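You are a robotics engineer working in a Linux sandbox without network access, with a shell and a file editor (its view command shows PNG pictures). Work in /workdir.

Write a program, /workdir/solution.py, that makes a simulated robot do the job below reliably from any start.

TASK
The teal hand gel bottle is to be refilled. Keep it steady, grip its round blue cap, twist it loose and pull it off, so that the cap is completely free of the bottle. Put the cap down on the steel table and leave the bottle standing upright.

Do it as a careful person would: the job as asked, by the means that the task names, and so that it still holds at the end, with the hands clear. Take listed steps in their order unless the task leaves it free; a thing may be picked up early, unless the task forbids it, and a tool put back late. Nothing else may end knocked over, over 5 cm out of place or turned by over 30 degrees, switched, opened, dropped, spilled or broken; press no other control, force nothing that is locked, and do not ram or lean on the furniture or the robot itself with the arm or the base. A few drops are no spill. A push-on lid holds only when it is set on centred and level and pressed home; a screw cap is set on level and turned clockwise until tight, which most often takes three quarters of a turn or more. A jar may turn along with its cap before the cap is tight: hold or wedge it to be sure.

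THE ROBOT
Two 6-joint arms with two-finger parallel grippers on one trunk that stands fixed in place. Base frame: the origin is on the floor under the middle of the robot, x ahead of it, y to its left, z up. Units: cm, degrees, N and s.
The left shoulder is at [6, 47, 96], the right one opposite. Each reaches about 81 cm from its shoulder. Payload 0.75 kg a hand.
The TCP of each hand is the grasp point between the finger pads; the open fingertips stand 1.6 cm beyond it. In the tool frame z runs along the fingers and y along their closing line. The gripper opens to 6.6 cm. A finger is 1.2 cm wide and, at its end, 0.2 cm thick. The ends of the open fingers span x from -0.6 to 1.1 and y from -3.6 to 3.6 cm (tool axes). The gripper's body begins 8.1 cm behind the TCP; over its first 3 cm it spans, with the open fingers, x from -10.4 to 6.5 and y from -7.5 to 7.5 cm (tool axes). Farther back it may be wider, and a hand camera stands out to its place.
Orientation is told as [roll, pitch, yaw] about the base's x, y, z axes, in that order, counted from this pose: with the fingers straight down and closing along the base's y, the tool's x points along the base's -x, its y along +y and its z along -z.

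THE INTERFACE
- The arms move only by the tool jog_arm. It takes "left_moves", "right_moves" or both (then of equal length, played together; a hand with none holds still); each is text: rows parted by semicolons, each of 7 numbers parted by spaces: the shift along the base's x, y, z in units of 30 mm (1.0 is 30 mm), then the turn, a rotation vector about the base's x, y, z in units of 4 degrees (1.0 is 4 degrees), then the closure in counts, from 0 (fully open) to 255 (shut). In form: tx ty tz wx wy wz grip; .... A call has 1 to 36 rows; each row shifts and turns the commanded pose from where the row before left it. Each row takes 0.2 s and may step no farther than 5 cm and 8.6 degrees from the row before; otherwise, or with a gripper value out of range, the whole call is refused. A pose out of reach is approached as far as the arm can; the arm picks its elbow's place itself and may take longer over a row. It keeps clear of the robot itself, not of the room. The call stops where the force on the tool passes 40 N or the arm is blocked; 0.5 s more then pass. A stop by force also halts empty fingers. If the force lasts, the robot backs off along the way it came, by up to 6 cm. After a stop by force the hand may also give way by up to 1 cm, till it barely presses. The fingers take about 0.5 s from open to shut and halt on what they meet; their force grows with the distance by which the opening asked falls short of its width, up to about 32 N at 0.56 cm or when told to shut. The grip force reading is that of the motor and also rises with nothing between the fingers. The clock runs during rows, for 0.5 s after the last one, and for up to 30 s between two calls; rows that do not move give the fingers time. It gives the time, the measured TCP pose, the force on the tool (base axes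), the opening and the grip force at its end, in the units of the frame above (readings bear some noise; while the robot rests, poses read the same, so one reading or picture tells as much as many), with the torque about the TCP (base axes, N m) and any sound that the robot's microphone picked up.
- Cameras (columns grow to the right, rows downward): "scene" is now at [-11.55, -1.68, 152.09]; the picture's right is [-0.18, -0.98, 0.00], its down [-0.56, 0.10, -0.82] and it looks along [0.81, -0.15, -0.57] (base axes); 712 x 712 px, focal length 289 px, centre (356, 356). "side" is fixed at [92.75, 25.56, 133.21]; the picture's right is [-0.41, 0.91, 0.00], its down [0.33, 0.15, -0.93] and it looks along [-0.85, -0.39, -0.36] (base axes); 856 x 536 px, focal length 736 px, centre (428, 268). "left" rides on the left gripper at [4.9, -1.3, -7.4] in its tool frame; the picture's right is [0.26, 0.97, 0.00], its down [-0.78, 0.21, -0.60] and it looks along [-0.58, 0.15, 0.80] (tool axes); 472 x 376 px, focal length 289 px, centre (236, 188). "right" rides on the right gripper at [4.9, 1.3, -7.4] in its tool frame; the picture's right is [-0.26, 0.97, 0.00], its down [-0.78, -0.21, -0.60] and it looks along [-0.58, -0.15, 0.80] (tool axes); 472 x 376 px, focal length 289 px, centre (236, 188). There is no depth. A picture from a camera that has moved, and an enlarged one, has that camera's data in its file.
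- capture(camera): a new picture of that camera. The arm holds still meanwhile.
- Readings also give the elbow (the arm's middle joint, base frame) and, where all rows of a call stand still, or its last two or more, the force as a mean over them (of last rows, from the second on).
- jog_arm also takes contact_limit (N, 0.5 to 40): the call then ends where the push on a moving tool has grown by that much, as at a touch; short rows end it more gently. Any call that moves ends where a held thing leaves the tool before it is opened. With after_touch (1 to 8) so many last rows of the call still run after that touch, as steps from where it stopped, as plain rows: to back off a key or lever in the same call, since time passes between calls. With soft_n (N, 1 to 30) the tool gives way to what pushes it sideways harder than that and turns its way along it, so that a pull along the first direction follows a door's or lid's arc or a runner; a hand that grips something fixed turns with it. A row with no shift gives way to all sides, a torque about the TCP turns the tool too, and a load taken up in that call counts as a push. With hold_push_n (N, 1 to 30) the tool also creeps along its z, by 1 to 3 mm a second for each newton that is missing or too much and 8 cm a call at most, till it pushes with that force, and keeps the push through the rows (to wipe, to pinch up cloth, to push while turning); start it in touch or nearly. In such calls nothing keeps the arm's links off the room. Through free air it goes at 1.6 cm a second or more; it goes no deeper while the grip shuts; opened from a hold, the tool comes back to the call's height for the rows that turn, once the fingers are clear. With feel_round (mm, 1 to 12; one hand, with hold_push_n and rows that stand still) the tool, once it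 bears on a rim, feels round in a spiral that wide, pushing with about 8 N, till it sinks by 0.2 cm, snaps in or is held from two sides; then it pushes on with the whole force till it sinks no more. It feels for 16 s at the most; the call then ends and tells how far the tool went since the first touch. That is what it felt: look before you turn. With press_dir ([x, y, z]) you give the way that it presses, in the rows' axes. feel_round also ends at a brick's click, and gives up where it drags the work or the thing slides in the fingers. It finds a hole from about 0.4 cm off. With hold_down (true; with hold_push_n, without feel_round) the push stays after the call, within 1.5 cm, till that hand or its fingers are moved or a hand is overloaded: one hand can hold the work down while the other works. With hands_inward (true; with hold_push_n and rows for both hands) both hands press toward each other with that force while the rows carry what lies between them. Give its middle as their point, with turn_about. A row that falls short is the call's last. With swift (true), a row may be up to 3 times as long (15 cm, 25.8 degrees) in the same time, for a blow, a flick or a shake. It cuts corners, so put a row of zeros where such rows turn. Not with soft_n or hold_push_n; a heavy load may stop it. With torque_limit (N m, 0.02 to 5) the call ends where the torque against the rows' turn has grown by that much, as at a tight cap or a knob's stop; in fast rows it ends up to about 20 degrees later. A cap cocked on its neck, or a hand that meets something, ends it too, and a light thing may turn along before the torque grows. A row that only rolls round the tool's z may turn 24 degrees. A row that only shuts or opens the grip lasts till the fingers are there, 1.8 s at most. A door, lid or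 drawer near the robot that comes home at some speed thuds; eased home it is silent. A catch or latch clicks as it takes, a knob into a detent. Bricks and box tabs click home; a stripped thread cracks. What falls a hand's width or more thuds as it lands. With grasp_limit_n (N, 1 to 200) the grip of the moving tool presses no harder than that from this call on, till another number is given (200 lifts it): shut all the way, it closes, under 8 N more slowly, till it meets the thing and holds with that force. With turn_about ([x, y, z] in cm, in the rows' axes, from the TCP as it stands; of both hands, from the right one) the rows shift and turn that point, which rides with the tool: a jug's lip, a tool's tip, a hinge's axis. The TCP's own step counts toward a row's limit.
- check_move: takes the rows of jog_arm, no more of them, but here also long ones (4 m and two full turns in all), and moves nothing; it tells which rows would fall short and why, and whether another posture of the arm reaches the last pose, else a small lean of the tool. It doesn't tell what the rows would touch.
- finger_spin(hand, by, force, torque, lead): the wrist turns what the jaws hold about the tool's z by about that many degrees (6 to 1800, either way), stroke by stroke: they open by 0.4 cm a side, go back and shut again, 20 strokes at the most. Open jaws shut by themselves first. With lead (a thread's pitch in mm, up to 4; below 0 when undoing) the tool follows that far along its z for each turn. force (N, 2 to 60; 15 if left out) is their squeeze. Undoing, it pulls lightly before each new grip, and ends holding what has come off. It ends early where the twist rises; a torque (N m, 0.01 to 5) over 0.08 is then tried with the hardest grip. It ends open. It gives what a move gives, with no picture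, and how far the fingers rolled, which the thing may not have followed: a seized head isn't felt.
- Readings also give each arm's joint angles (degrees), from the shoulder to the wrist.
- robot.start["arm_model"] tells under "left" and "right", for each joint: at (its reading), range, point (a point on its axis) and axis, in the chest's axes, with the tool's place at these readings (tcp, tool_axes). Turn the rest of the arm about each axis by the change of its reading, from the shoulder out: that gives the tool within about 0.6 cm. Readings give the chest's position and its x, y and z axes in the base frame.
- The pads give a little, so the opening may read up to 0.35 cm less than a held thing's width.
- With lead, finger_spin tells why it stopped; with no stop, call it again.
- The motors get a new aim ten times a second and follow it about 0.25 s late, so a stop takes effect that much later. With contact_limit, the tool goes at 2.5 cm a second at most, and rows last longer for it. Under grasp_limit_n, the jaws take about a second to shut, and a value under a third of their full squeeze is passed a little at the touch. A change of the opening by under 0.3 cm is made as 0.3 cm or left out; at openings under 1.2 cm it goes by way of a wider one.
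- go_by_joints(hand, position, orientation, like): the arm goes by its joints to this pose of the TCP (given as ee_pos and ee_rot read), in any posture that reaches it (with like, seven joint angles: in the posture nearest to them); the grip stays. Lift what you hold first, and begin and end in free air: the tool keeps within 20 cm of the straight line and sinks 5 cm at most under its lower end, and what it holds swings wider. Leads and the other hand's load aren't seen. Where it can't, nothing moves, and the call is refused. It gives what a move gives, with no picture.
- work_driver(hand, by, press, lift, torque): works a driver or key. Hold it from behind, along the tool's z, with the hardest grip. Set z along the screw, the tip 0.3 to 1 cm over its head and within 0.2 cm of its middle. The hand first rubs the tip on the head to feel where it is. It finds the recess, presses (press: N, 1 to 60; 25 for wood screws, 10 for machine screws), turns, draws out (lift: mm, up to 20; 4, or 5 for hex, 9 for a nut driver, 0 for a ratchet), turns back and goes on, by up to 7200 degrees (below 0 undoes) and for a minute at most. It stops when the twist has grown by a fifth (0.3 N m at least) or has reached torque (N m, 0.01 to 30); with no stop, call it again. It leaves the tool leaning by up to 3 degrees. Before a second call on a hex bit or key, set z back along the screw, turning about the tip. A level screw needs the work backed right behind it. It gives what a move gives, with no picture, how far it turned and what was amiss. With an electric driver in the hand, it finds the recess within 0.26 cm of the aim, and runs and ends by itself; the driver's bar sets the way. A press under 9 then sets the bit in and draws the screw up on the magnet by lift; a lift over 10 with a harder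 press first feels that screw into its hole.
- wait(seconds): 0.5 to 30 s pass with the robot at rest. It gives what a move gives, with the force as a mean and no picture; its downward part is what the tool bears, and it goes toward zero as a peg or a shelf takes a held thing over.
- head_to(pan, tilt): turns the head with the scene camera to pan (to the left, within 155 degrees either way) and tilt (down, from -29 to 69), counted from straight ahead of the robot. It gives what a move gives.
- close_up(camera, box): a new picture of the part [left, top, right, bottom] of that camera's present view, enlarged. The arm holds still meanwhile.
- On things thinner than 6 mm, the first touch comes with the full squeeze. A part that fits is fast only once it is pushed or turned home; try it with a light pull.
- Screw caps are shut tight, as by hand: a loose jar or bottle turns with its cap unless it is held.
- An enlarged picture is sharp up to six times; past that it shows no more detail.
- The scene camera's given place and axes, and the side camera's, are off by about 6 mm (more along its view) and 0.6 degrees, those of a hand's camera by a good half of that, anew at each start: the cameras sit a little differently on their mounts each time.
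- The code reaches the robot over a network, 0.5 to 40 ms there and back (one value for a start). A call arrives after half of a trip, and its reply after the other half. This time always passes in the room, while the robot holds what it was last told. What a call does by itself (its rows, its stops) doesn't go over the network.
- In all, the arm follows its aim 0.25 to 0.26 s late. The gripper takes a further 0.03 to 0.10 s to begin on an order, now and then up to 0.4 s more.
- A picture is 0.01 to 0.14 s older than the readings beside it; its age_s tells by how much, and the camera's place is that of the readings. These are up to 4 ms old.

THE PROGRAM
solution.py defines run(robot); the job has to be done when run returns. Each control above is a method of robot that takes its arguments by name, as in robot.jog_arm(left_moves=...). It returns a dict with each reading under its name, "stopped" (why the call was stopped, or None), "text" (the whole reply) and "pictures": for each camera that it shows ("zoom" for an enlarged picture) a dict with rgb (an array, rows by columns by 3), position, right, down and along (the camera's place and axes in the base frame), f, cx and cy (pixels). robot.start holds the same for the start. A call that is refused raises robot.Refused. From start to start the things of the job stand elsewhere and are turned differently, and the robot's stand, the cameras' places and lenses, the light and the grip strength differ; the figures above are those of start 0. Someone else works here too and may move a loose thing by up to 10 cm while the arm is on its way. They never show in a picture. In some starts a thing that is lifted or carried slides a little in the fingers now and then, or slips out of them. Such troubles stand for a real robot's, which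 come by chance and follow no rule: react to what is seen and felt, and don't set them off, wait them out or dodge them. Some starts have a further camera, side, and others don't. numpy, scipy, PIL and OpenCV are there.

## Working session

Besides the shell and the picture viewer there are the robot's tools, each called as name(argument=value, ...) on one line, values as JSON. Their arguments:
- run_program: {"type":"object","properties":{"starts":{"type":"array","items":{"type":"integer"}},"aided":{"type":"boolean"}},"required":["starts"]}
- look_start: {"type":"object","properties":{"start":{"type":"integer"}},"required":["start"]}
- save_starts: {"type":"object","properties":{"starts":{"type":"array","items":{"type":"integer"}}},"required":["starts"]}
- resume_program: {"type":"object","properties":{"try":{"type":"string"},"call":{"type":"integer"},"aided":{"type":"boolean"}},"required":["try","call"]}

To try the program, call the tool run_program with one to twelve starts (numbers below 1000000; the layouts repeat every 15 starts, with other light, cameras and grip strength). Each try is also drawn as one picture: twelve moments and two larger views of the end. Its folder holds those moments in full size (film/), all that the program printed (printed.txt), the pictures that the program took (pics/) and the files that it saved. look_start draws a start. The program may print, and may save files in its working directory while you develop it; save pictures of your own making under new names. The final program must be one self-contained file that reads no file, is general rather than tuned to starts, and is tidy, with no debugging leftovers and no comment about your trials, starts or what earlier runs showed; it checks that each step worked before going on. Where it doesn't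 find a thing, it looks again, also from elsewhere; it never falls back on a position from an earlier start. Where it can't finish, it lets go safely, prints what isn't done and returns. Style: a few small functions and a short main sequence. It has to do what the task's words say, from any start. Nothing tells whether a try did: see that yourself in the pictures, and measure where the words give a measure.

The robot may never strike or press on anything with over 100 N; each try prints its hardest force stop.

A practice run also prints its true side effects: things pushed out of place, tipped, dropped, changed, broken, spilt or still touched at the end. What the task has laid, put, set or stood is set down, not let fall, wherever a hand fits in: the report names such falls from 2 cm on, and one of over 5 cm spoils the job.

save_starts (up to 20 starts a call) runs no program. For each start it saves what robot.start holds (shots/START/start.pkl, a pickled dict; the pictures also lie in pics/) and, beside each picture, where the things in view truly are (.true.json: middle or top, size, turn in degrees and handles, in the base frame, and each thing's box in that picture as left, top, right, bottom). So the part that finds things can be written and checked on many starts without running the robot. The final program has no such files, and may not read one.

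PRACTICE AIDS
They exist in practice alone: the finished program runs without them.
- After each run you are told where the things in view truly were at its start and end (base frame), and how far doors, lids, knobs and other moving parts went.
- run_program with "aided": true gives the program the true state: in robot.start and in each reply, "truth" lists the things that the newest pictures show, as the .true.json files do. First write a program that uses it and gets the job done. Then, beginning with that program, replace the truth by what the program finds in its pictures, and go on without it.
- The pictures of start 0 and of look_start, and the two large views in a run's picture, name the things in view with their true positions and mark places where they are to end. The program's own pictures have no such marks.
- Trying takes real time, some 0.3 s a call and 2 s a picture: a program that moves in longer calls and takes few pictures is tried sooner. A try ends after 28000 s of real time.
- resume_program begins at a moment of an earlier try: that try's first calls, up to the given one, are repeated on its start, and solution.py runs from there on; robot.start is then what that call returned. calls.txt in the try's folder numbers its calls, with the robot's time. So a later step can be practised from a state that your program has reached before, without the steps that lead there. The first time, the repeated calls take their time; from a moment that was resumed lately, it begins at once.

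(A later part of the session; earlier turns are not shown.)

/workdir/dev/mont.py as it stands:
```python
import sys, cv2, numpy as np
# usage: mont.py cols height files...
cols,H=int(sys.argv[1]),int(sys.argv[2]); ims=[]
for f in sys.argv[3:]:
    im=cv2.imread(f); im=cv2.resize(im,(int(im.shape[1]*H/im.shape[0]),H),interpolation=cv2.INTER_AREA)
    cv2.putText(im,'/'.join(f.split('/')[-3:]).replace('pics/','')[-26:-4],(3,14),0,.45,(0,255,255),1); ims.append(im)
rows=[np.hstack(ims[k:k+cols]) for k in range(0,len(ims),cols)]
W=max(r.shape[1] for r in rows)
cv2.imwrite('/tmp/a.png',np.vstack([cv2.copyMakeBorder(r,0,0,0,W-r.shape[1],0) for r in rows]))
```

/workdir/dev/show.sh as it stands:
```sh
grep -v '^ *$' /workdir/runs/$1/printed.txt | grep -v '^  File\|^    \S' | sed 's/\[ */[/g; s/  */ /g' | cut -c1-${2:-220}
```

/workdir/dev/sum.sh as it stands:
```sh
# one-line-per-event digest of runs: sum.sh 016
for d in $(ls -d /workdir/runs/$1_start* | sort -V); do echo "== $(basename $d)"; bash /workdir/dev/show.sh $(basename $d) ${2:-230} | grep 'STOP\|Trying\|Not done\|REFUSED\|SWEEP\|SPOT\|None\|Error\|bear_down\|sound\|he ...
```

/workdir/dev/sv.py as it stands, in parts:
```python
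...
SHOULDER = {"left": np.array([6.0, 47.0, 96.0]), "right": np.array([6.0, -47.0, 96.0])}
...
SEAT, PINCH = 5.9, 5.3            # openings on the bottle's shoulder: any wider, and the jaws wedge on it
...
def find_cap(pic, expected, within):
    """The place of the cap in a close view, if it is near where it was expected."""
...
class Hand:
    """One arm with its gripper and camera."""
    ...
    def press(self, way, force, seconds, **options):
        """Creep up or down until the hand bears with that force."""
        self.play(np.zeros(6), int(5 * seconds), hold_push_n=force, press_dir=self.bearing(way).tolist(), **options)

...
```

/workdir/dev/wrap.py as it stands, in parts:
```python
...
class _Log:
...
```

```bash
cd /workdir && bash dev/sum.sh 018 170 | grep -v 'grip<bear\|SPOT\|REFUSED\|no way' | cut -c1-175 | grep -v '^1[0-9][0-9] ' | head -150
```

```text
== 018_start35
16 22s press<bear_down R [51.84 1.67 98.35] r[69 85 0] q[82 -55 -39 45] F[4 3 17] w6.01 o115.66 w6.61 F2 [52.0, 2.2, 95.8] -26 0 | 101.1 -26
17 27s press<bear_down R [51.86 1.62 98.35] r[69 86 -1] q[83 -53 -40 42] F[4 3 23] w5.85 o115.68 w6.61 F2 [52.0, 2.2, 95.8] -26 0 | 101.1 -26
 SWEEP left d 64.0 tilt 55 [-31. 31.] holder 69.0
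27 42s press<comes_away L [51.49 1.86 102.25] r[-13 53 1] q[63 -45 49 61] F[-15 21 -15] w2.77 o98.38 w5.83 F23 [51.7, 2.4, 95.8] -26 0 | 101.2 39
36 56s press<comes_away L [51.2 2.12 101.94] r[-12 54 -1] q[67 -47 46 65] F[-12 18 -14] w2.72 o98.41 w5.83 F23 [51.5, 2.6, 95.8] -26 1 | 101.3 105
45 71s press<comes_away L [51.02 2.31 102.32] r[-12 54 -1] q[67 -46 47 65] F[-13 20 -15] w2.77 o98.38 w5.83 F22 [51.4, 2.7, 95.8] -25 1 | 101.4 170
55 87s press<comes_away L [50.88 2.36 102.27] r[-13 54 -1] q[68 -47 46 66] F[-9 17 -14] w2.77 o98.45 w5.74 F23 [51.4, 2.8, 95.8] -26 1 | 101.5 -124
65 102s press<comes_away L [51.15 2.58 105.89] r[-13 55 1] q[62 -45 51 59] F[-3 4 -9] w2.75 o98.45 w5.74 F24 [51.5, 2.6, 95.8] -26 0 | [51.5, 3.1, 105.0] -58 4
71 109s grip<let_go R [51.38 2.17 98.66] r[70 82 1] q[81 -63 -37 53] F[4 2 0] w6.59 o109.85 w2.75 F-4 [51.5, 2.5, 95.8] -26 0 | [52.0, 3.3, 108.9] -58 3
81 130s grip<set_down L [41.62 8.13 92.16] r[-47 42 -1] q[106 4 16 -3] F[1 -4 11] w6.52 o115.64 w6.59 F3 [51.6, 2.4, 95.8] -26 0 | [41.8, 9.0, 90.8] -97 0
== 018_start36
16 21s press<bear_down R [39.5 11.17 97.68] r[84 85 0] q[81 -57 -40 46] F[1 2 18] w5.80 o115.65 w6.60 F1 [40.8, 10.8, 95.8] 171 0 | 101.2 171
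17 26s press<bear_down R [39.5 11.16 97.69] r[84 86 0] q[81 -55 -41 44] F[2 2 22] w5.80 o115.66 w6.60 F1 [40.8, 10.8, 95.8] 171 0 | 101.2 171
 SWEEP left d 50.0 tilt 38 [-50. 47.] holder 84.0
27 43s press<comes_away L [40.75 11. 101.75] r[3 36 2] q[84 -34 66 70] F[-6 17 -14] w2.86 o97.73 w5.80 F22 [40.7, 10.8, 95.8] 171 0 | 101.3 -89
36 61s press<comes_away L [40.67 11.14 101.96] r[3 37 -1] q[87 -36 63 73] F[-6 16 -13] w2.83 o97.69 w5.80 F23 [40.7, 10.8, 95.8] 171 0 | 101.4 9
46 80s press<comes_away L [40.44 10.77 107.02] r[1 37 1] q[78 -34 71 65] F[1 1 -8] w2.83 o97.69 w5.77 F22 [40.7, 10.9, 95.8] 172 0 | [40.5, 10.6, 106.9] 107 3
51 85s grip<let_go R [39.33 11.14 97.3 ] r[84 82 0] q[81 -61 -38 50] F[1 0 5] w6.60 o109.72 w2.83 F-7 [40.6, 10.7, 95.8] 172 0 | [41.0, 10.8, 109.5] 107 3
61 107s grip<set_down L [50.79 23.21 92.23] r[-28 42 -1] q[111 5 15 -5] F[1 8 9] w6.45 o115.53 w6.60 F-1 [40.5, 10.6, 95.8] 172 0 | [50.2, 21.3, 90.8] 74 0
== 018_start37
14 18s press<bear_down R [46.49 11.74 97.1 ] r[56 87 0] q[75 -3 -27 2] F[3 3 18] w6.02 o115.62 w6.60 F3 [46.1, 11.4, 95.8] 47 0 | 101.1 47
15 23s press<bear_down R [46.47 11.74 97.09] r[57 88 0] q[75 -3 -29 2] F[1 3 24] w5.82 o115.64 w6.60 F1 [46.1, 11.4, 95.8] 47 0 | 101.1 47
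 SWEEP left d 53.0 tilt 41 [-50. 16.] holder 57.0
25 39s press<comes_away L [45.77 11.37 102.13] r[-26 39 1] q[90 -20 42 32] F[-5 6 -13] w2.80 o97.14 w5.82 F23 [45.6, 11.8, 95.8] 48 1 | 101.3 111
37 56s press<comes_away L [45.04 11.9 102.03] r[-25 39 0] q[93 -21 42 33] F[-8 9 -15] w2.80 o97.14 w5.80 F24 [44.8, 12.4, 95.8] 48 1 | 101.3 -175
49 73s press<comes_away L [44.36 12.31 102.18] r[-26 40 0] q[95 -22 40 34] F[-5 7 -14] w2.84 o97.19 w5.80 F23 [44.3, 12.7, 95.9] 49 1 | 101.4 -106
58 88s press<comes_away L [44.29 12.35 103.28] r[-25 42 0] q[95 -23 40 35] F[4 -2 -11] w2.84 o97.14 w5.84 F24 [44.5, 12.5, 95.9] 48 2 | [44.2, 12.7, 102.3] -43 2
68 105s press<comes_away L [44.52 12.26 103.2 ] r[-26 41 0] q[94 -21 41 33] F[2 -1 -10] w2.52 o97.21 w5.76 F25 [44.9, 12.5, 95.8] 53 0 | [43.4, 13.2, 102.5] -30 4
69 106s grip<twist_off L [44.48 12.27 103.23] r[-26 41 0] q[94 -22 41 33] F[2 2 -9] w6.60 o97.21 w5.76 F25 [44.9, 12.5, 95.8] 53 0 | [29.8, 23.2, 91.8] -152 102 heard: th
 fit cap None [0.0, 0.0, 0.0]
 fit cap None [0.0, 0.0, 0.0]
Trying again: the cap is not where it was seen.
83 122s grip<let_go R [45.23 12.49 97.21] r[57 84 0] q[75 -3 -22 2] F[3 4 -1] w6.60 o115.60 w6.60 F5 [45.0, 12.2, 95.8] 52 0 | [3.4, 10.3, 84.8] -144 88
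Trying again: the cap is seen neither on the bottle nor on the table.
 fit cap None [0.63, 0.59, 0.6, 0.22, 0.22, 0.2]
 fit cap None [0.65, 0.61, 0.6, 0.22, 0.22, 0.22]
Trying again: the cap is not where it was seen.
Trying again: the cap is seen neither on the bottle nor on the table.
Trying again: the cap is seen neither on the bottle nor on the table.
Trying again: the cap is seen neither on the bottle nor on the table.
 fit cap None [0.58, 0.57, 0.59, 0.22, 0.2, 0.23]
 fit cap None [0.6, 0.55, 0.54, 0.18, 0.2, 0.18]
Trying again: the cap is not where it was seen.
Trying again: the cap is seen neither on the bottle nor on the table.
Not done: the cap is not seen put down beside the upright bottle, as the cap is seen neither on the bottle nor on the table.
== 018_start38
16 24s press<bear_down R [51.82 -0.08 99. ] r[76 84 -1] q[81 -68 -47 53] F[7 6 18] w6.07 o115.64 w6.59 F2 [51.3, 0.9, 95.8] 110 0 | 101.1 110
17 28s press<bear_down R [51.86 -0.1 99.01] r[76 86 -1] q[81 -66 -48 51] F[5 3 24] w5.88 o115.65 w6.59 F2 [51.3, 0.9, 95.8] 110 0 | 101.1 110
 SWEEP left d 64.0 tilt 56 [-31. 31.] holder 76.0
27 44s press<comes_away L [50.69 0.62 102.12] r[-14 55 0] q[64 -48 48 64] F[-10 17 -14] w2.77 o99.01 w5.88 F22 [51.1, 1.1, 95.8] 110 1 | 101.2 171
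36 60s press<comes_away L [50.46 0.81 102.29] r[-14 55 -1] q[66 -48 46 66] F[-10 17 -12] w2.77 o99.03 w5.85 F23 [50.9, 1.3, 95.8] 110 1 | 101.3 -126
45 75s press<comes_away L [50.26 1.01 102.33] r[-14 55 -1] q[67 -48 46 65] F[-11 19 -13] w2.77 o99.05 w5.85 F22 [50.7, 1.5, 95.8] 110 1 | 101.4 -62
55 90s press<comes_away L [50.04 1.11 102.23] r[-14 56 -1] q[69 -50 44 68] F[-8 14 -12] w2.81 o99.08 w5.85 F23 [50.5, 1.6, 95.8] 111 1 | 101.5 2
64 105s press<comes_away L [50. 1.27 105.68] r[-15 55 1] q[63 -46 50 59] F[-1 1 -9] w2.77 o99.05 w5.81 F24 [50.6, 1.5, 95.8] 111 0 | [50.3, 1.8, 104.7] 66 4
70 113s grip<let_go R [51.56 0.26 99.25] r[77 81 1] q[79 -74 -45 61] F[0 2 2] w6.59 o109.52 w2.77 F-4 [50.7, 1.3, 95.8] 112 0 | [50.7, 1.7, 108.5] 66 3
80 135s grip<set_down L [40.06 1.45 92.09] r[-53 42 -1] q[96 3 19 -2] F[3 -5 3] w6.59 o115.79 w6.59 F-1 [50.8, 1.3, 95.8] 112 0 | [40.1, 1.7, 90.8] 26 0
== 018_start39
15 21s press<bear_down R [47.38 4.28 97.54] r[81 84 0] q[80 -66 -47 51] F[4 3 17] w6.48 o115.61 w6.60 F2 [47.0, 4.4, 95.8] -143 0 | 101.1 -143
16 25s press<bear_down R [47.39 4.26 97.52] r[81 86 -1] q[81 -64 -48 50] F[0 0 22] w6.48 o115.63 w6.60 F2 [47.0, 4.4, 95.8] -143 0 | 101.1 -143
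 SWEEP left d 59.0 tilt 49 [-50. 45.] holder 81.0
27 43s press<comes_away L [47.21 5.35 101.31] r[1 46 2] q[66 -44 64 71] F[-9 26 -16] w2.78 o97.57 w6.46 F22 [46.6, 4.7, 95.8] -143 1 | 101.3 -52
39 62s press<comes_away L [46.59 5.5 101.75] r[1 46 3] q[67 -45 65 71] F[-10 25 -16] w2.83 o97.62 w6.43 F22 [46.3, 5.0, 95.8] -142 1 | 101.4 43
51 80s press<comes_away L [45.75 5.43 109.15] r[-1 48 4] q[58 -44 73 62] F[-7 15 -10] w2.86 o97.56 w6.43 F23 [46.2, 5.0, 95.8] -142 0 | [45.3, 4.9, 108.8] 135 3
55 86s grip<let_go R [46.8 4.69 97.57] r[82 82 1] q[80 -70 -45 56] F[-1 1 3] w6.65 o109.33 w2.86 F-6 [46.3, 4.8, 95.8] -143 0 | [45.4, 4.9, 109.0] 135 4
== 018_start40
24 27s press<bear_down L [47.8 -16.92 98.85] r[-58 94 0] q[54 -4 -24 4] F[1 -1 17] w6.03 o115.68 w6.60 F1 [48.3, -17.9, 95.8] 123 0 | 101.1 123
25 32s press<bear_down L [47.77 -16.81 98.8 ] r[-58 96 0] q[54 -4 -28 3] F[0 2 23] w5.85 o115.70 w6.60 F2 [48.2, -17.8, 95.8] 123 0 | 101.2 123
 SWEEP right d 51.0 tilt 38 [-10. 50.] holder -58.0
35 46s press<comes_away R [47.99 -17.4 101.63] r[86 35 1] q[79 34 68 -72] F[-16 -6 -16] w2.82 o98.83 w5.83 F22 [48.1, -17.9, 95.8] 123 1 | 101.2 -174
43 60s press<comes_away R [47.74 -17.61 101.89] r[86 36 -1] q[81 35 66 -73] F[-16 -5 -16] w2.82 o98.82 w5.83 F22 [48.0, -18.0, 95.8] 123 0 | 101.3 -112
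52 75s press<comes_away R [47.68 -17.47 101.97] r[86 37 0] q[82 35 66 -73] F[-18 -5 -15] w2.79 o98.82 w5.83 F23 [47.9, -18.0, 95.8] 123 0 | 101.4 -49
62 91s press<comes_away R [47.64 -17.61 101.65] r[85 37 -1] q[83 36 64 -74] F[-17 -8 -16] w2.79 o98.81 w5.83 F23 [47.9, -18.0, 95.8] 123 0 | 101.4 13
70 104s press<comes_away R [47.21 -17.42 108.84] r[85 38 0] q[72 34 76 -65] F[-11 -4 -9] w2.82 o98.80 w5.83 F23 [47.9, -18.0, 95.8] 123 0 | [47.3, -18.0, 108.4] 74 5
76 111s grip<let_go L [47.76 -17.27 98.83] r[-58 90 0] q[52 -5 -18 5] F[-10 14 2] w6.60 o109.06 w2.82 F-5 [48.1, -18.1, 95.8] 123 0 | [47.4, -18.0, 108.5] 74 5
86 132s grip<set_down R [36.7 -7.53 92.23] r[52 41 -1] q[112 -5 15 5] F[-7 -1 7] w6.51 o115.59 w6.60 F3 [48.2, -18.0, 95.8] 123 0 | [37.8, -9.0, 90.8] 38 0
== 018_start41
17 23s press<bear_down R [52.75 0.49 98.54] r[75 84 -1] q[79 -66 -44 53] F[8 6 17] w6.05 o115.67 w6.60 F2 [50.8, 1.8, 95.8] -76 0 | 101.1 -76
18 28s press<bear_down R [52.76 0.45 98.5 ] r[74 86 -1] q[79 -64 -45 50] F[6 5 23] w5.86 o115.68 w6.60 F3 [50.8, 1.8, 95.8] -76 0 | 101.1 -76
 SWEEP left d 64.0 tilt 56 [-35. 35.] holder 74.0
28 44s press<comes_away L [49.96 1.15 102.31] r[-10 55 0] q[64 -50 51 68] F[-10 17 -14] w2.78 o98.53 w5.85 F21 [50.4, 2.1, 95.8] -75 0 | 101.2 -6
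43 64s press<comes_away L [49.41 1.55 102.6 ] r[-10 55 -1] q[67 -50 50 70] F[-7 11 -15] w2.79 o98.52 w5.84 F21 [50.0, 2.4, 95.8] -75 1 | 101.3 66
54 81s press<comes_away L [49.21 1.77 102.9 ] r[-10 55 -2] q[68 -51 50 71] F[-6 11 -14] w2.78 o98.54 w5.83 F21 [49.8, 2.6, 95.8] -74 1 | 101.4 138
63 96s press<comes_away L [49.23 2.07 104.98] r[-11 56 0] q[66 -50 52 67] F[-2 4 -9] w2.74 o98.53 w5.78 F23 [49.9, 2.5, 95.8] -75 0 | [49.5, 3.0, 103.4] -150 4
69 103s grip<let_go R [52.24 0.92 98.62] r[75 81 1] q[78 -73 -42 61] F[0 0 0] w6.60 o109.05 w2.74 F-5 [50.0, 2.3, 95.8] -75 0 | [49.7, 2.7, 107.4] -151 3
79 125s grip<set_down L [41.08 5.63 92.29] r[-50 42 -1] q[102 2 17 -1] F[0 2 0] w6.60 o115.67 w6.60 F3 [50.2, 2.2, 95.8] -74 0 | [41.2, 6.6, 90.8] 175 0
== 018_start42
16 20s press<bear_down L [54.28 -12.95 97.95] r[-51 90 0] q[51 3 -18 -2] F[5 -7 16] w6.04 o115.60 w6.60 F1 [55.1, -12.5, 95.8] -55 0 | 101.1 -55
17 25s press<bear_down L [54.2 -12.93 97.95] r[-51 92 0] q[51 2 -20 -2] F[2 -3 21] w5.89 o115.64 w6.60 F1 [55.1, -12.5, 95.8] -55 0 | 101.1 -55
 SWEEP right d 60.0 tilt 50 [-3. 47.] holder -51.0
27 40s press<comes_away R [55.19 -13.02 102.47] r[83 49 1] q[62 47 66 -73] F[-22 -2 -13] w2.75 o98.02 w5.88 F21 [54.8, -12.8, 95.8] -56 1 | 101.2 -9
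38 55s press<comes_away R [54.81 -13.52 102.79] r[82 49 0] q[65 47 64 -74] F[-20 -2 -13] w2.81 o98.00 w5.87 F22 [54.4, -13.1, 95.8] -56 1 | 101.3 41
45 67s press<comes_away R [54.42 -13.86 102.81] r[82 49 1] q[67 47 64 -74] F[-23 -4 -15] w2.81 o98.01 w5.85 F21 [54.1, -13.4, 95.8] -57 1 | 101.3 88
54 81s press<comes_away R [54.23 -13.99 103.02] r[82 50 0] q[68 48 63 -76] F[-4 2 -9] w2.81 o98.04 w5.83 F22 [53.9, -13.5, 95.8] -57 1 | 101.4 135
62 94s press<comes_away R [54.07 -14.13 102.87] r[82 49 0] q[69 48 63 -75] F[-18 -2 -13] w2.81 o98.06 w5.80 F22 [53.7, -13.7, 95.8] -57 1 | 101.5 -175
70 108s press<comes_away R [54.02 -14.5 107.66] r[81 51 0] q[62 46 68 -70] F[-2 0 -8] w2.83 o98.01 w5.82 F22 [53.8, -13.6, 95.8] -58 0 | [53.6, -14.1, 106.3] -126 2
76 114s grip<let_go L [53.98 -13.5 98.05] r[-51 85 0] q[48 4 -10 -3] F[-11 9 2] w6.60 o107.95 w2.83 F-4 [54.4, -13.3, 95.8] -58 0 | [53.7, -14.1, 106.6] -126 2
85 134s grip<set_down R [46.41 -4.41 91.69] r[47 42 -2] q[90 -5 22 3] F[1 -6 10] w6.50 o115.65 w6.60 F4 [54.6, -13.1, 95.8] -57 0 | [44.9, -2.6, 90.8] -159 0
== 018_start43
15 20s press<bear_down L [46.76 -17.57 98.18] r[-57 90 0] q[54 4 -19 -5] F[2 -4 16] w5.66 o115.68 w6.59 F3 [48.5, -16.7, 95.8] -135 0 | 101.2 -135
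16 24s press<bear_down L [46.71 -17.56 98.17] r[-57 91 1] q[54 4 -22 -4] F[9 -16 21] w5.66 o115.65 w6.59 F1 [48.5, -16.7, 95.8] -134 0 | 101.2 -134
 SWEEP right d 52.0 tilt 40 [-9. 50.] holder -57.0
26 39s press<comes_away R [48.59 -16.79 102.34] r[86 39 1] q[78 38 68 -74] F[-12 -1 -12] w2.78 o98.20 w5.66 F22 [48.4, -16.8, 95.8] -134 0 | 101.2 -74
35 53s press<comes_away R [48.17 -17.06 102.57] r[85 39 0] q[80 38 66 -74] F[-16 -2 -14] w2.78 o98.18 w5.66 F22 [48.0, -17.0, 95.8] -134 0 | 101.3 -14
43 67s press<comes_away R [47.75 -17.46 102.46] r[85 39 1] q[82 38 66 -74] F[-14 -2 -14] w2.85 o98.21 w5.66 F22 [47.6, -17.3, 95.8] -135 0 | 101.4 44
51 81s press<comes_away R [47.45 -17.59 102.83] r[85 40 0] q[83 38 65 -74] F[-12 0 -15] w2.82 o98.23 w5.63 F22 [47.3, -17.5, 95.8] -135 1 | 101.4 104
59 95s press<comes_away R [47.36 -17.85 106.89] r[85 40 0] q[77 37 72 -70] F[0 0 -8] w2.82 o98.19 w5.60 F22 [47.4, -17.4, 95.8] -134 0 | [47.2, -17.8, 105.6] 162 2
64 100s grip<let_go L [46.46 -17.82 97.91] r[-57 86 0] q[53 7 -14 -6] F[-6 3 6] w6.59 o107.17 w2.82 F-5 [47.8, -17.0, 95.8] -133 0 | [47.2, -17.8, 105.8] 162 2
73 121s grip<set_down R [41.18 -1.42 91.98] r[52 42 -2] q[94 -5 21 4] F[4 5 2] w6.59 o115.68 w6.59 F3 [48.1, -16.9, 95.8] -132 0 | [40.6, -1.0, 90.8] 131 0
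== 018_start44
 fit cap None [1.0, 1.0, 1.0]
 fit cap None [1.0, 1.0, 1.0]
Trying again: the cap is not where it was seen.
 fit cap None [0.98, 0.98, 0.98]
 fit cap None [1.0, 1.0, 1.0]
Trying again: the cap is not where it was seen.
 fit cap None [1.0, 1.0, 1.0]
 fit cap None [1.0, 1.0, 1.0]
Trying again: the cap is not where it was seen.
 fit cap None [1.0, 1.0, 1.0]
 fit cap None [1.0, 1.0, 1.0]
Trying again: the cap is not where it was seen.
 fit cap None [1.0, 1.0, 1.0]
 fit cap None [1.0, 1.0, 1.0]
Trying again: the cap is not where it was seen.
 fit cap None [1.0, 1.0, 1.0]
 fit cap None [1.0, 1.0, 1.0]
Trying again: the cap is not where it was seen.
 fit cap None [1.0, 1.0, 1.0]
 fit cap None [1.0, 1.0, 1.0]
Trying again: the cap is not where it was seen.
 fit cap None [1.0, 1.0, 1.0]
 fit cap None [1.0, 1.0, 1.0]
Trying again: the cap is not where it was seen.
Not done: the cap is not seen put down beside the upright bottle, as the cap is not where it was seen.
== 018_start45
16 22s press<bear_down L [48.79 -4.49 98.6 ] r[-80 85 1] q[77 -67 -45 54] F[2 -2 17] w5.74 o115.64 w6.61 F1 [50.4, -4.3, 95.8] -51 0 | 101.1 -51
17 27s press<bear_down L [48.82 -4.46 98.61] r[-80 86 1] q[77 -65 -46 52] F[6 -5 24] w5.74 o115.65 w6.61 F1 [50.4, -4.3, 95.8] -51 0 | 101.1 -51
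 SWEEP right d 61.0 tilt 51 [-39. 39.] holder -80.0
27 44s press<comes_away R [50.38 -4.61 102.63] r[83 49 0] q[64 44 57 -66] F[-20 -11 -14] w2.78 o98.67 w5.74 F22 [50.1, -4.5, 95.8] -51 1 | 101.3 29
37 60s press<comes_away R [50.12 -4.83 102.52] r[83 50 -1] q[67 46 55 -69] F[-14 -6 -14] w2.78 o98.70 w5.74 F22 [49.9, -4.7, 95.8] -52 1 | 101.4 109
46 76s press<comes_away R [49.96 -4.9 102.82] r[83 51 -1] q[67 46 55 -68] F[-20 -8 -15] w2.78 o98.69 w5.74 F22 [49.7, -4.8, 95.9] -52 2 | 101.5 -171
55 92s press<comes_away R [49.66 -4.98 105.18] r[82 51 1] q[65 45 58 -64] F[-7 -4 -9] w2.78 o98.64 w5.74 F24 [49.8, -4.6, 95.8] -52 0 | [49.4, -4.8, 103.9] -91 5
61 99s grip<let_go L [48.28 -4.86 98.74] r[-81 81 -1] q[76 -74 -43 61] F[3 -2 1] w6.61 o109.33 w2.78 F-4 [49.8, -4.5, 95.8] -53 0 | [49.5, -4.5, 108.0] -91 4
71 122s grip<set_down R [37.7 1.07 92.3 ] r[57 42 -1] q[93 -2 21 1] F[3 2 3] w6.58 o115.49 w6.61 F-1 [49.8, -4.5, 95.8] -53 0 | [37.3, 1.2, 90.8] -117 0
== 018_start46
17 23s press<bear_down L [50.77 0.22 98.06] r[-77 84 0] q[83 -66 -48 51] F[2 -3 18] w6.05 o115.71 w6.60 F1 [48.6, -0.7, 95.8] 96 0 | 101.1 96
18 28s press<bear_down L [50.76 0.24 98.13] r[-78 86 0] q[83 -65 -49 50] F[-2 0 22] w5.80 o115.73 w6.60 F1 [48.6, -0.7, 95.8] 96 0 | 101.1 96
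 SWEEP right d 63.0 tilt 55 [-37. 37.] holder -77.0
28 45s press<comes_away R [48.73 -1.12 102.94] r[84 54 1] q[64 49 53 -67] F[-18 -12 -15] w2.70 o98.29 w5.72 F21 [48.4, -0.9, 95.9] 96 3 | 101.3 174
```

```bash
cd /workdir && bash dev/show.sh 018_start44 230 | head -40; ls runs/018_start44/pics | head -20; grep -h 'Done\|Not done' runs/018_start*/printed.txt
```

```text
1 2s swing_to<withdraw L [27.8 46.9 115.7] r[0 1 0] q[94 0 110 0] F[12 -1 12] w6.60 o112.19 w6.60 F-6 [52.4, 1.2, 95.8] 160 0 | 101.1 160
2 4s swing_to<withdraw R [27.76 -46.92 115.73] r[0 1 0] q[94 0 110 0] F[10 1 10] w6.60 o115.65 w6.60 F9 [52.4, 1.2, 95.8] 160 0
 fit body [55.56 0.83 99.39] 0.89
 fit body [54.07 0.75 100.33] 0.71
6 9s swing_to<hold_bottle R [47.91 -16.15 107.53] r[69 82 0] q[109 -77 -51 60] F[1 2 6] w6.60 o115.61 w6.60 F6 [52.4, 1.2, 95.8] 160 0 | 101.1 160
7 11s move_to<hold_bottle R [48.53 -14.57 99.58] r[70 81 0] q[111 -67 -54 44] F[3 1 6] w6.60 o115.59 w6.60 F6 [52.4, 1.2, 95.8] 160 0 | 101.1 160
 fit cap None [1.0, 1.0, 1.0]
 fit cap None [1.0, 1.0, 1.0]
Trying again: the cap is not where it was seen.
10 13s move_to<withdraw R [48.35 -14.51 100.4 ] r[70 80 2] q[111 -70 -52 50] F[-1 -3 -10] w6.60 o115.59 w6.60 F4 [52.4, 1.2, 95.8] 160 0 | 101.1 160
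11 14s move_to<withdraw R [48.54 -14.38 102.41] r[70 80 2] q[109 -73 -51 54] F[-1 -1 -9] w6.60 o115.60 w6.60 F4 [52.4, 1.2, 95.8] 160 0 | 101.1 160
12 16s withdraw<clear_hands R [45.86 -23.31 106.29] r[70 81 1] q[118 -82 -61 59] F[15 4 -2] w6.60 o115.60 w6.60 F2 [52.4, 1.2, 95.8] 160 0 | 101.1 160
13 17s withdraw<clear_hands R [45.67 -23.37 111.46] r[70 81 2] q[113 -88 -60 72] F[0 0 -8] w6.60 o115.60 w6.60 F3 [52.4, 1.2, 95.8] 160 0 | 101.1 160
14 21s swing_to<withdraw R [27.31 -47.03 115.72] r[0 0 0] q[95 0 110 0] F[-8 1 -12] w6.60 o115.63 w6.60 F1 [52.4, 1.2, 95.8] 160 0
 fit body [55.49 0.84 99.43] 0.91
 fit body [54.05 0.75 100.34] 0.68
18 26s swing_to<hold_bottle R [47.86 -16.14 107.41] r[70 82 0] q[109 -77 -51 60] F[-2 0 5] w6.60 o115.65 w6.60 F2 [52.4, 1.2, 95.8] 160 0 | 101.1 160
19 27s move_to<hold_bottle R [48.55 -14.43 99.77] r[69 81 0] q[111 -67 -53 45] F[3 1 6] w6.60 o115.66 w6.60 F2 [52.4, 1.2, 95.8] 160 0 | 101.1 160
 fit cap None [0.98, 0.98, 0.98]
 fit cap None [1.0, 1.0, 1.0]
Trying again: the cap is not where it was seen.
22 29s move_to<withdraw R [48.42 -14.35 100.46] r[70 80 2] q[110 -70 -52 50] F[0 -2 -8] w6.60 o115.66 w6.60 F2 [52.4, 1.2, 95.8] 160 0 | 101.1 160
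23 30s move_to<withdraw R [48.56 -14.4 102.71] r[70 80 2] q[109 -73 -51 55] F[-1 -1 -9] w6.60 o115.67 w6.60 F1 [52.4, 1.2, 95.8] 160 0 | 101.1 160
24 32s withdraw<clear_hands R [45.84 -23.44 106.52] r[70 81 1] q[118 -82 -61 60] F[14 4 -3] w6.60 o115.67 w6.60 F2 [52.4, 1.2, 95.8] 160 0 | 101.1 160
25 33s withdraw<clear_hands R [45.52 -23.5 111.43] r[70 81 2] q[113 -88 -60 72] F[0 0 -9] w6.60 o115.68 w6.60 F1 [52.4, 1.2, 95.8] 160 0 | 101.1 160
26 37s swing_to<withdraw R [27.88 -47.02 115.72] r[0 1 0] q[94 0 110 0] F[11 1 8] w6.60 o115.68 w6.60 F0 [52.4, 1.2, 95.8] 160 0
 fit body [55.44 0.85 99.49] 0.89
 fit body [54.01 0.75 100.37] 0.73
30 43s swing_to<hold_bottle R [47.52 -16.22 106.87] r[70 81 0] q[110 -78 -51 60] F[-13 -3 0] w6.60 o115.70 w6.60 F0 [52.4, 1.2, 95.8] 160 0 | 101.1 160
31 44s move_to<hold_bottle R [48.86 -14.53 100.38] r[70 81 0] q[110 -68 -53 46] F[3 1 5] w6.60 o115.70 w6.60 F2 [52.4, 1.2, 95.8] 160 0 | 101.1 160
 fit cap None [1.0, 1.0, 1.0]
 fit cap None [1.0, 1.0, 1.0]
Trying again: the cap is not where it was seen.
34 46s move_to<withdraw R [48.75 -14.4 101.14] r[70 80 2] q[109 -71 -52 52] F[0 -2 -9] w6.60 o115.71 w6.60 F1 [52.4, 1.2, 95.8] 160 0 | 101.1 160
35 47s move_to<withdraw R [48.93 -14.3 103.28] r[70 80 2] q[108 -74 -50 57] F[0 -1 -9] w6.60 o115.71 w6.60 F1 [52.4, 1.2, 95.8] 160 0 | 101.1 160
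36 49s withdraw<clear_hands R [46.15 -23.37 106.97] r[70 81 1] q[117 -83 -61 61] F[14 4 -3] w6.60 o115.72 w6.60 F1 [52.4, 1.2, 95.8] 160 0 | 101.1 160
37 50s withdraw<clear_hands R [45.73 -23.47 111.53] r[70 81 2] q[112 -88 -61 72] F[0 0 -8] w6.60 o115.72 w6.60 F1 [52.4, 1.2, 95.8] 160 0 | 101.1 160
38 54s swing_to<withdraw R [27.75 -46.97 115.31] r[0 2 0] q[95 0 110 0] F[2 1 -9] w6.60 o115.73 w6.60 F0 [52.4, 1.2, 95.8] 160 0
 fit body [55.44 0.84 99.49] 0.9
 fit body [54.04 0.75 100.35] 0.71
000_left.json
000_left.png
000_right.json
000_right.png
000_scene.json
000_scene.png
000_side.json
000_side.png
005_scene.json
005_scene.png
006_zoom.json
006_zoom.png
010_right.json
010_right.png
011_right.json
011_right.png
020_scene.json
020_scene.png
021_zoom.json
021_zoom.png
Done: the cap lies on the table and the open bottle stands upright.
Done: the cap lies on the table and the open bottle stands upright.
Not done: the cap is not seen put down beside the upright bottle, as the cap is seen neither on the bottle nor on the table.
Done: the cap lies on the table and the open bottle stands upright.
Not done: the cap is not seen put down beside the upright bottle, as it found no way there; nothing moved.
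Done: the cap lies on the table and the open bottle stands upright.
Done: the cap lies on the table and the open bottle stands upright.
Done: the cap lies on the table and the open bottle stands upright.
Done: the cap lies on the table and the open bottle stands upright.
Not done: the cap is not seen put down beside the upright bottle, as the cap is not where it was seen.
Done: the cap lies on the table and the open bottle stands upright.
Done: the cap lies on the table and the open bottle stands upright.
```

```bash
cd /workdir && for d in $(ls -d runs/01[5678]_start* | sort -V); do echo -n "$(basename $d) "; grep 'fit body' $d/printed.txt | head -2 | sed 's/ *fit body//' | tr '\n' ' '; grep -m1 -o '\[[-0-9., ]*95.8\]' $d/printed.txt; done
```

```text
015_start0  [ 50.13  -5.38 102.78] 0.94  [ 49.77  -5.45 102.78] 0.58 [50.4, -4.3, 95.8]
015_start4  [ 31.91   2.31 101.93] 0.82  [ 31.59   2.18 102.04] 0.77 [32.3, 3.3, 95.8]
015_start12  [ 56.21 -12.05 101.56] 0.92  [ 55.23 -12.06 102.03] 0.71 [55.2, -12.6, 95.8]
015_start14  [ 53.98   1.79 102.28] 0.87  [ 52.32   1.67 103.31] 0.68 [52.4, 1.2, 95.8]
016_start1  [ 49.95   0.41 100.58] 0.88  [ 48.43   0.3  101.71] 0.73 [48.5, -0.7, 95.8]
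016_start2  [ 41.76   5.   102.03] 0.94  [ 41.71   4.89 101.7 ] 0.62 [41.2, 5.5, 95.8]
016_start3  [ 41.28   8.15 100.95] 0.9  [ 40.78   7.95 101.11] 0.78 [39.8, 9.0, 95.8]
016_start5  [ 53.44   2.45 101.  ] 0.91  [ 51.38   2.33 102.4 ] 0.65 [52.0, 2.2, 95.8]
016_start6  [ 40.06  12.14 102.64] 0.89  [ 39.61  11.96 102.83] 0.78 [40.8, 10.8, 95.8]
016_start7  [ 47.02  10.77 101.44] 0.96  [ 45.86  10.44 102.26] 0.77 [46.1, 11.5, 95.8]
016_start8  [ 53.87   0.32 100.2 ] 0.9  [ 52.28   0.25 101.3 ] 0.68 [51.5, 0.9, 95.8]
016_start9  [ 46.96   3.22 101.99] 0.92  [ 46.13   3.08 102.57] 0.65 [47.0, 4.4, 95.8]
016_start10  [ 49.6 -17.9 101.6] 0.89  [ 48.02 -17.6  102.63] 0.71 [48.3, -17.9, 95.8]
016_start11  [ 52.96   1.35 100.02] 0.9  [ 51.34   1.23 101.09] 0.7 [51.0, 1.8, 95.8]
016_start13  [ 48.65 -17.54 101.93] 0.84  [ 47.98 -17.43 102.29] 0.66 [48.4, -16.9, 95.8]
016_start14  [ 53.98   1.79 102.28] 0.87  [ 52.31   1.67 103.31] 0.68 [52.4, 1.2, 95.8]
017_start1  [ 49.94   0.43 100.67] 0.9  [ 48.45   0.3  101.7 ] 0.75 [48.5, -0.7, 95.8]
017_start2  [ 41.87   5.05 101.88] 0.94  [ 41.68   4.89 101.73] 0.64 [41.2, 5.5, 95.8]
017_start3  [ 41.46   8.16 100.79] 0.89  [ 40.72   7.93 101.17] 0.75 [39.8, 9.0, 95.8]
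017_start6  [ 39.98  12.12 102.75] 0.9  [ 39.71  11.99 102.76] 0.71 [40.8, 10.8, 95.8]
017_start7  [ 46.87  10.75 101.57] 0.95  [ 45.85  10.43 102.27] 0.74 [46.1, 11.5, 95.8]
017_start8  [ 53.52   0.37 100.47] 0.96  [ 52.22   0.25 101.35] 0.66 [51.5, 0.9, 95.8]
017_start9  [ 46.97   3.22 101.96] 0.9  [ 46.14   3.08 102.56] 0.68 [47.0, 4.4, 95.8]
017_start12  [ 56.5  -12.1  101.39] 0.87  [ 55.25 -12.07 102.02] 0.67 [55.2, -12.6, 95.8]
018_start35  [ 53.21   3.26 102.  ] 0.95  [ 51.85   3.14 102.76] 0.72 [52.0, 2.2, 95.8]
018_start36  [ 41.41  10.91 102.11] 0.89  [ 41.    10.75 102.23] 0.74 [40.8, 10.8, 95.8]
018_start37  [ 46.12  11.91 102.02] 0.94  [ 45.25  11.63 102.61] 0.72 [46.1, 11.5, 95.8]
018_start38  [ 52.52   1.49 101.13] 0.91  [ 51.29   1.38 101.93] 0.71 [51.5, 0.9, 95.8]
018_start39  [ 48.74   5.44 100.97] 0.95  [ 47.27   5.14 102.07] 0.67 [47.0, 4.4, 95.8]
018_start40  [ 48.68 -18.53 101.6 ] 0.89  [ 47.43 -18.31 102.36] 0.71 [48.3, -17.9, 95.8]
018_start41  [ 52.79   1.8  101.64] 0.97  [ 51.61   1.67 102.43] 0.74 [51.0, 1.8, 95.8]
018_start42  [ 56.22 -12.54 100.95] 0.89  [ 55.32 -12.58 101.32] 0.7 [55.2, -12.6, 95.8]
018_start43  [ 49.38 -16.8  100.76] 0.93  [ 48.32 -16.64 101.47] 0.67 [48.4, -16.9, 95.8]
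018_start44  [55.56  0.83 99.39] 0.89  [ 54.07   0.75 100.33] 0.71 [52.4, 1.2, 95.8]
018_start45  [ 49.18  -3.91 101.72] 0.93  [ 48.63  -3.98 101.89] 0.74 [50.4, -4.3, 95.8]
018_start46  [ 50.05  -0.34 101.64] 0.94  [ 49.14  -0.45 102.14] 0.65 [48.5, -0.7, 95.8]
```

```bash
cd /workdir && cat > dev/t20.py <<'E'
import sys,json,glob,numpy as np
from PIL import Image
sys.path.insert(0,'/workdir/dev')
import sv
np.set_printoptions(precision=2,suppress=True)
def load(p):
    j=json.load(open(p.replace('.png','.json')))
    pic={k:(np.array(v) if isinstance(v,list) else v) for k,v in j.items()}
    pic['rgb']=np.array(Image.open(p).convert('RGB'))
    return pic
if __name__=='__main__':
    pic=load(sys.argv[1]); print({k:v for k,v in pic.items() if k!='rgb'})
    print(sv.find_cap(pic,np.zeros(3),1000))
E
cat runs/018_start44/pics/010_right.json; python3 dev/t20.py runs/018_start44/pics/010_right.png; python3 dev/mont.py 3 400 runs/018_start44/pics/000_right.png runs/018_start44/pics/010_right.png runs/018_start44/pics/006_zoom.png; cat dev/t10.py
```

```text
{"position": [44.6, -21.62, 95.87], "right": [-0.8934, 0.3716, 0.2524], "down": [0.0278, -0.515, 0.8568], "along": [0.4483, 0.7725, 0.4497], "f": 289.4, "cx": 236.0, "cy": 188.0, "age_s": 0.089}{'position': array([ 44.6 , -21.62,  95.87]), 'right': array([-0.89,  0.37,  0.25]), 'down': array([ 0.03, -0.52,  0.86]), 'along': array([0.45, 0.77, 0.45]), 'f': 289.4, 'cx': 236.0, 'cy': 188.0, 'age_s': 0.089}
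[ 48.9    4.1  100.67]
import sys,glob,json,time; sys.path.insert(0,'dev')
import sv; from sv import *; from vis0 import loadpic
np.set_printoptions(precision=2,suppress=True)
def tool(pic,side):
    s=1 if side=='left' else -1
    R=np.array([[.26*s,.97,0],[-.78,.21*s,-.6],[-.58,.15*s,.8]])
    C=np.array([pic['right'],pic['down'],pic['along']])
    U,_,V=np.linalg.svd(C.T@R); axes=U@V
    return pic['position']-axes@np.array([4.9,-1.3*s,-7.4]),axes
if __name__=='__main__':
  for d in sys.argv[1:]:
    print(d)
    for side in ('left','right'):
      out=[]
      for f in sorted(glob.glob(f'runs/{d}/pics/*_{side}.png'))[:9]:
        pic=loadpic(f); o,s=camera_offset(pic,*tool(pic,side)); out.append(f"{o} {s:.2f}")
      print('  ',side,' | '.join(out))
```

View /tmp/a.png

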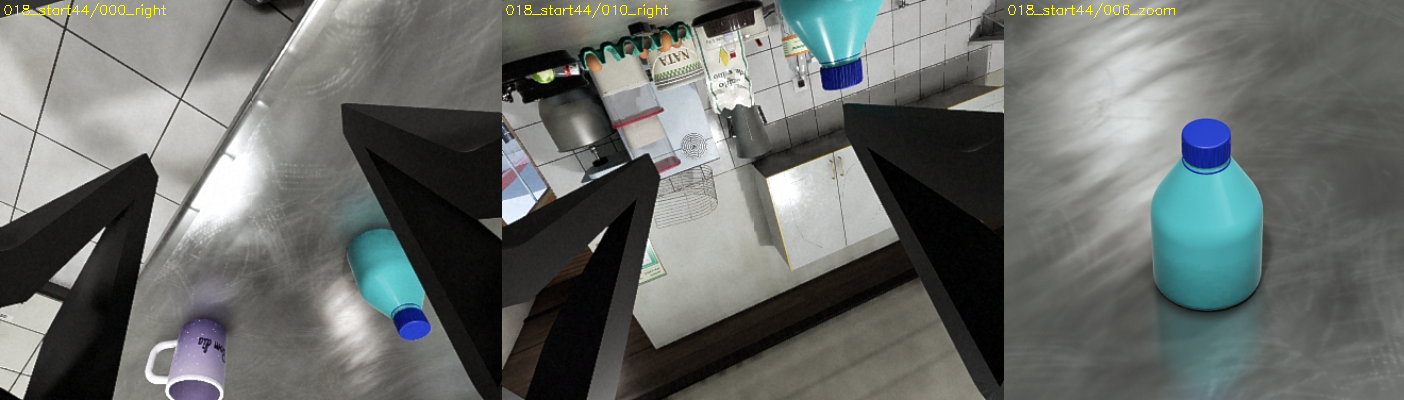

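```bash
cd /workdir && cat > dev/t21.py <<'E'
import re,sys,glob
rows=[]
for f in sorted(sum([glob.glob(f'runs/{b}_start*/printed.txt') for b in sys.argv[1:]],[])):
    L=[l for l in open(f) if re.match(r'\d+ \d+s ',l)]
    out=[]
    for a,b in zip(L,L[1:]):
        if 'press<comes_away' in b:
            g=lambda l:(float(re.search(r'\[([^\]]*)\]',l).group(1).split()[2]),float(re.search(r' o([\d.]+)',l).group(1)),float(re.search(r' w([\d.]+)',l).group(1)))
            za,oa,wa=g(a); zb,ob,wb=g(b)
            lid=b.split('|')[-1].strip()
            m=re.match(r'\[.*, ([\d.]+)\]',lid); lz=float(m.group(1)) if m else lid.split()[0]
            out.append(f"{zb-ob-za+oa:+.2f}(w{wb:.2f},{lz})")
    print(f.split('/')[1],' '.join(out))
E
python3 dev/t21.py 017 018; for d in $(ls -d runs/01[78]_start* | sort -V); do echo -n "$(basename $d) "; grep 'bear_down' $d/printed.txt | head -3 | sed -E 's/.*\[ *[-0-9.]+ +[-0-9.]+ +([0-9.]+) *\] r.* F(\[[^]]*\]) w([0-9.]+) o.*/\1 \2 w\3/' | tr '\n' '|'; echo; done
```

```text
017_start1 -0.05(w2.84,101.3) -0.04(w2.87,101.4) -0.02(w2.76,101.4) +4.04(w2.81,106.0)
017_start12 -0.01(w2.67,101.2) +0.04(w2.79,101.3) +0.03(w2.79,101.3) +0.00(w2.79,101.4) +0.01(w2.79,101.5) +4.22(w2.79,106.0)
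017_start2 +0.03(w2.79,101.3) +0.02(w2.81,101.4) +3.31(w2.83,104.8)
017_start3 +0.00(w2.81,101.3) -0.01(w2.81,101.4) +3.87(w2.81,105.3)
017_start6 +0.02(w2.88,101.3) +0.02(w2.82,101.4) +4.83(w2.79,106.7)
017_start7 +0.00(w2.79,101.3) -0.01(w2.73,101.3) -0.05(w2.71,101.5) +0.97(w2.84,102.5) +2.80(w2.79,104.4)
017_start8 +0.11(w2.76,101.3) +0.08(w2.78,101.3) +0.04(w2.78,101.4) +0.04(w2.78,101.5) +2.89(w2.78,104.3)
017_start9 +0.02(w2.78,101.3) +0.00(w2.78,101.4) +3.84(w2.78,105.4)
018_start35 +0.06(w2.77,101.2) +0.04(w2.72,101.3) +0.13(w2.77,101.4) +0.05(w2.77,101.5) +3.59(w2.75,105.0)
018_start36 +0.04(w2.86,101.3) +0.02(w2.83,101.4) +4.69(w2.83,106.9)
018_start37 -0.02(w2.80,101.3) +0.03(w2.80,101.3) +0.05(w2.84,101.4) +0.97(w2.84,102.3) +0.89(w2.52,102.5)
018_start38 +0.06(w2.77,101.2) +0.02(w2.77,101.3) +0.04(w2.77,101.4) +0.00(w2.81,101.5) +3.22(w2.77,104.7)
018_start39 -0.01(w2.78,101.3) +0.00(w2.83,101.4) +5.44(w2.86,108.8)
018_start40 +0.00(w2.82,101.2) -0.02(w2.82,101.3) +0.00(w2.79,101.4) +0.01(w2.79,101.4) +5.52(w2.82,108.4)
018_start41 +0.01(w2.78,101.2) +0.05(w2.79,101.3) +0.04(w2.78,101.4) +1.92(w2.74,103.4)
018_start42 -0.03(w2.75,101.2) +0.03(w2.81,101.3) +0.04(w2.81,101.3) +0.09(w2.81,101.4) +0.06(w2.81,101.5) +4.08(w2.83,106.3)
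018_start43 +0.01(w2.78,101.2) +0.09(w2.78,101.3) +0.04(w2.85,101.4) +0.07(w2.82,101.4) +4.03(w2.82,105.6)
018_start44 
018_start45 +0.03(w2.78,101.3) +0.08(w2.78,101.4) +0.09(w2.78,101.5) +2.51(w2.78,103.9)
018_start46 +0.10(w2.70,101.3) +0.11(w2.70,101.4) +0.07(w2.73,101.5) +2.68(w2.70,104.1)
017_start1 100.91 [1 1 4] w5.89|99.06 [ 4  4 17] w5.77|99.05 [ 1  2 22] w5.75|
017_start2 100.55 [3 0 6] w5.89|98.31 [ 0  1 18] w5.78|98.29 [ 1  1 22] w5.78|
017_start3 100.64 [4 2 5] w5.89|98.69 [ 4  4 17] w5.97|98.68 [-1 -1 23] w5.86|
017_start6 99.56 [3 4 4] w5.89|97.84 [ 2  2 16] w5.67|97.85 [-3  0 22] w5.67|
017_start7 99.3 [2 4 5] w5.90|97.01 [ 5  5 18] w6.03|96.98 [ 2  2 22] w5.90|
017_start8 101.07 [2 0 5] w5.91|99.07 [ 4  3 17] w5.82|99.07 [ 5  4 22] w5.82|
017_start9 100.24 [5 4 2] w5.89|98.15 [ 0  1 17] w6.03|98.11 [ 2  2 21] w5.86|
017_start12 100.2 [ 0 -1  4] w5.91|98.22 [  7 -10  17] w5.64|98.22 [ 5 -8 22] w5.64|
018_start35 100.24 [1 3 3] w5.90|98.35 [ 4  3 17] w6.01|98.35 [ 4  3 23] w5.85|
018_start36 99.67 [0 3 5] w5.90|97.68 [ 1  2 18] w5.80|97.69 [ 2  2 22] w5.80|
018_start37 99.17 [-11 -16   3] w5.90|97.1 [ 3  3 18] w6.02|97.09 [ 1  3 24] w5.82|
018_start38 100.97 [-3 -1  3] w5.88|99. [ 7  6 18] w6.07|99.01 [ 5  3 24] w5.88|
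018_start39 100.36 [-12 -10   2] w5.90|97.54 [ 4  3 17] w6.48|97.52 [ 0  0 22] w6.48|
018_start40 100.97 [-10  14   2] w5.90|98.85 [ 1 -1 17] w6.03|98.8 [ 0  2 23] w5.85|
018_start41 100.82 [7 3 4] w5.90|98.54 [ 8  6 17] w6.05|98.5 [ 6  5 23] w5.86|
018_start42 99.77 [ 5 -8  4] w5.89|97.95 [ 5 -7 16] w6.04|97.95 [ 2 -3 21] w5.89|
018_start43 99.65 [1 0 2] w5.89|98.18 [ 2 -4 16] w5.66|98.17 [  9 -16  21] w5.66|
018_start44 
018_start45 100.72 [-16  13   2] w5.89|98.6 [ 2 -2 17] w5.74|98.61 [ 6 -5 24] w5.74|
018_start46 100.27 [ 2 -1  4] w5.90|98.06 [ 2 -3 18] w6.05|98.13 [-2  0 22] w5.80|
```

```bash
cd /workdir && cat runs/018_start39/calls.txt | sed -n 10,20p | cut -c1-200; cat > dev/exp1.py <<'E'


def run(robot):
    robot=_Log(robot)
    readings=dict(robot.start)
    readings['pictures']={s:robot.capture(camera=s)['pictures'][s] for s in SHOULDER}
    hands={s:Hand(robot,s,readings) for s in SHOULDER}
    h=hands['right']
    h.opening=SEAT
    for k in range(8):
        h.press(-1,14,seconds=0.8)
        print('   grasp',readings['right_grasp_force'],readings['right_torque'])
    robot.capture(camera='right')
    print(' '*3000)
E
cat dev/sv.py dev/wrap.py dev/exp1.py > solution.py
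```

```text
10 12.4 s capture
11 13.7 s jog_arm
12 13.7 s capture
13 14.6 s jog_arm
14 15.3 s jog_arm
15 20.8 s jog_arm
16 25.3 s jog_arm
17 27.4 s go_by_joints
18 28.7 s jog_arm
19 28.7 s capture
20 30.8 s jog_arm
```

resume_program(try="018_start39", call=14, aided=true)

```text
start 39: the program ran to its end; ended at 27 s after 11 calls; force stops 0; side effects: teal bottle is still touched; picture: runs/019_start39/film.png
truly, at the start (base frame, cm): hand gel bottle middle [47.0, 4.4, 95.8], turned -143.0 degrees; lid middle [47.0, 4.4, 101.1], turned -143.0 degrees; water bottle cap middle [43.8, 45.5, 90.7], turned -45.0 degrees
truly, at the end (base frame, cm): hand gel bottle middle [47.0, 4.4, 95.8], turned -144.0 degrees; lid middle [47.0, 4.4, 101.1], turned -144.0 degrees; water bottle cap middle [43.8, 45.5, 90.7], turned -45.0 degrees; purple mug middle [72.8, -27.7, 94.6], turned -107.0 degrees; oven mitt middle [49.7, 4.2, 56.8], turned -33.0 degrees
```

```bash
cd /workdir && bash dev/show.sh 019_start39 230; ls runs/019_start39/pics; python3 dev/mont.py 2 500 $(ls runs/019_start39/pics/*_right.png | tail -2)
```

```text
3 17s press R [47.51 4.3 98.66] r[82 81 0] q[79 -73 -44 59] F[3 3 6] w5.90 o115.60 w6.60 F3 [47.0, 4.4, 95.8] -143 0 | 101.1 -143
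 grasp 0.4 [-0.25, -0.06, -0.25]
4 19s press R [47.43 4.36 98.24] r[82 83 0] q[80 -69 -46 55] F[3 3 11] w5.98 o115.60 w6.60 F3 [47.0, 4.4, 95.8] -143 0 | 101.1 -143
 grasp 3.8 [-0.16, -0.06, -0.09]
5 20s press R [47.44 4.35 98.21] r[82 84 0] q[80 -68 -46 54] F[9 7 13] w6.00 o115.60 w6.60 F3 [47.0, 4.4, 95.8] -144 0 | 101.1 -144
 grasp 6.6 [-0.16, 0.04, 0.08]
6 22s press R [47.44 4.35 98.2 ] r[81 84 0] q[80 -67 -46 53] F[5 5 16] w6.00 o115.61 w6.60 F1 [47.0, 4.4, 95.8] -144 0 | 101.1 -144
 grasp 6.7 [-0.22, 0.04, -0.1]
7 23s press R [47.44 4.35 98.2 ] r[81 84 0] q[80 -67 -46 53] F[4 4 16] w6.00 o115.62 w6.60 F1 [47.0, 4.4, 95.8] -144 0 | 101.1 -144
 grasp 6.7 [-0.22, 0.12, -0.17]
8 24s press R [47.44 4.35 98.2 ] r[81 84 0] q[80 -67 -46 53] F[3 3 17] w6.00 o115.62 w6.60 F1 [47.0, 4.4, 95.8] -144 0 | 101.1 -144
 grasp 6.6 [-0.23, 0.02, -0.19]
9 26s press R [47.43 4.35 98.19] r[81 84 0] q[80 -67 -46 53] F[3 2 17] w6.00 o115.63 w6.60 F1 [47.0, 4.4, 95.8] -144 0 | 101.1 -144
 grasp 6.8 [-0.23, 0.07, -0.19]
10 27s press R [47.43 4.34 98.19] r[81 84 0] q[80 -66 -46 52] F[2 3 17] w6.00 o115.63 w6.60 F1 [47.0, 4.4, 95.8] -144 0 | 101.1 -144
 grasp 6.4 [-0.27, 0.0, -0.2]
018_left.json
018_left.png
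019_right.json
019_right.png
030_right.json
030_right.png
```

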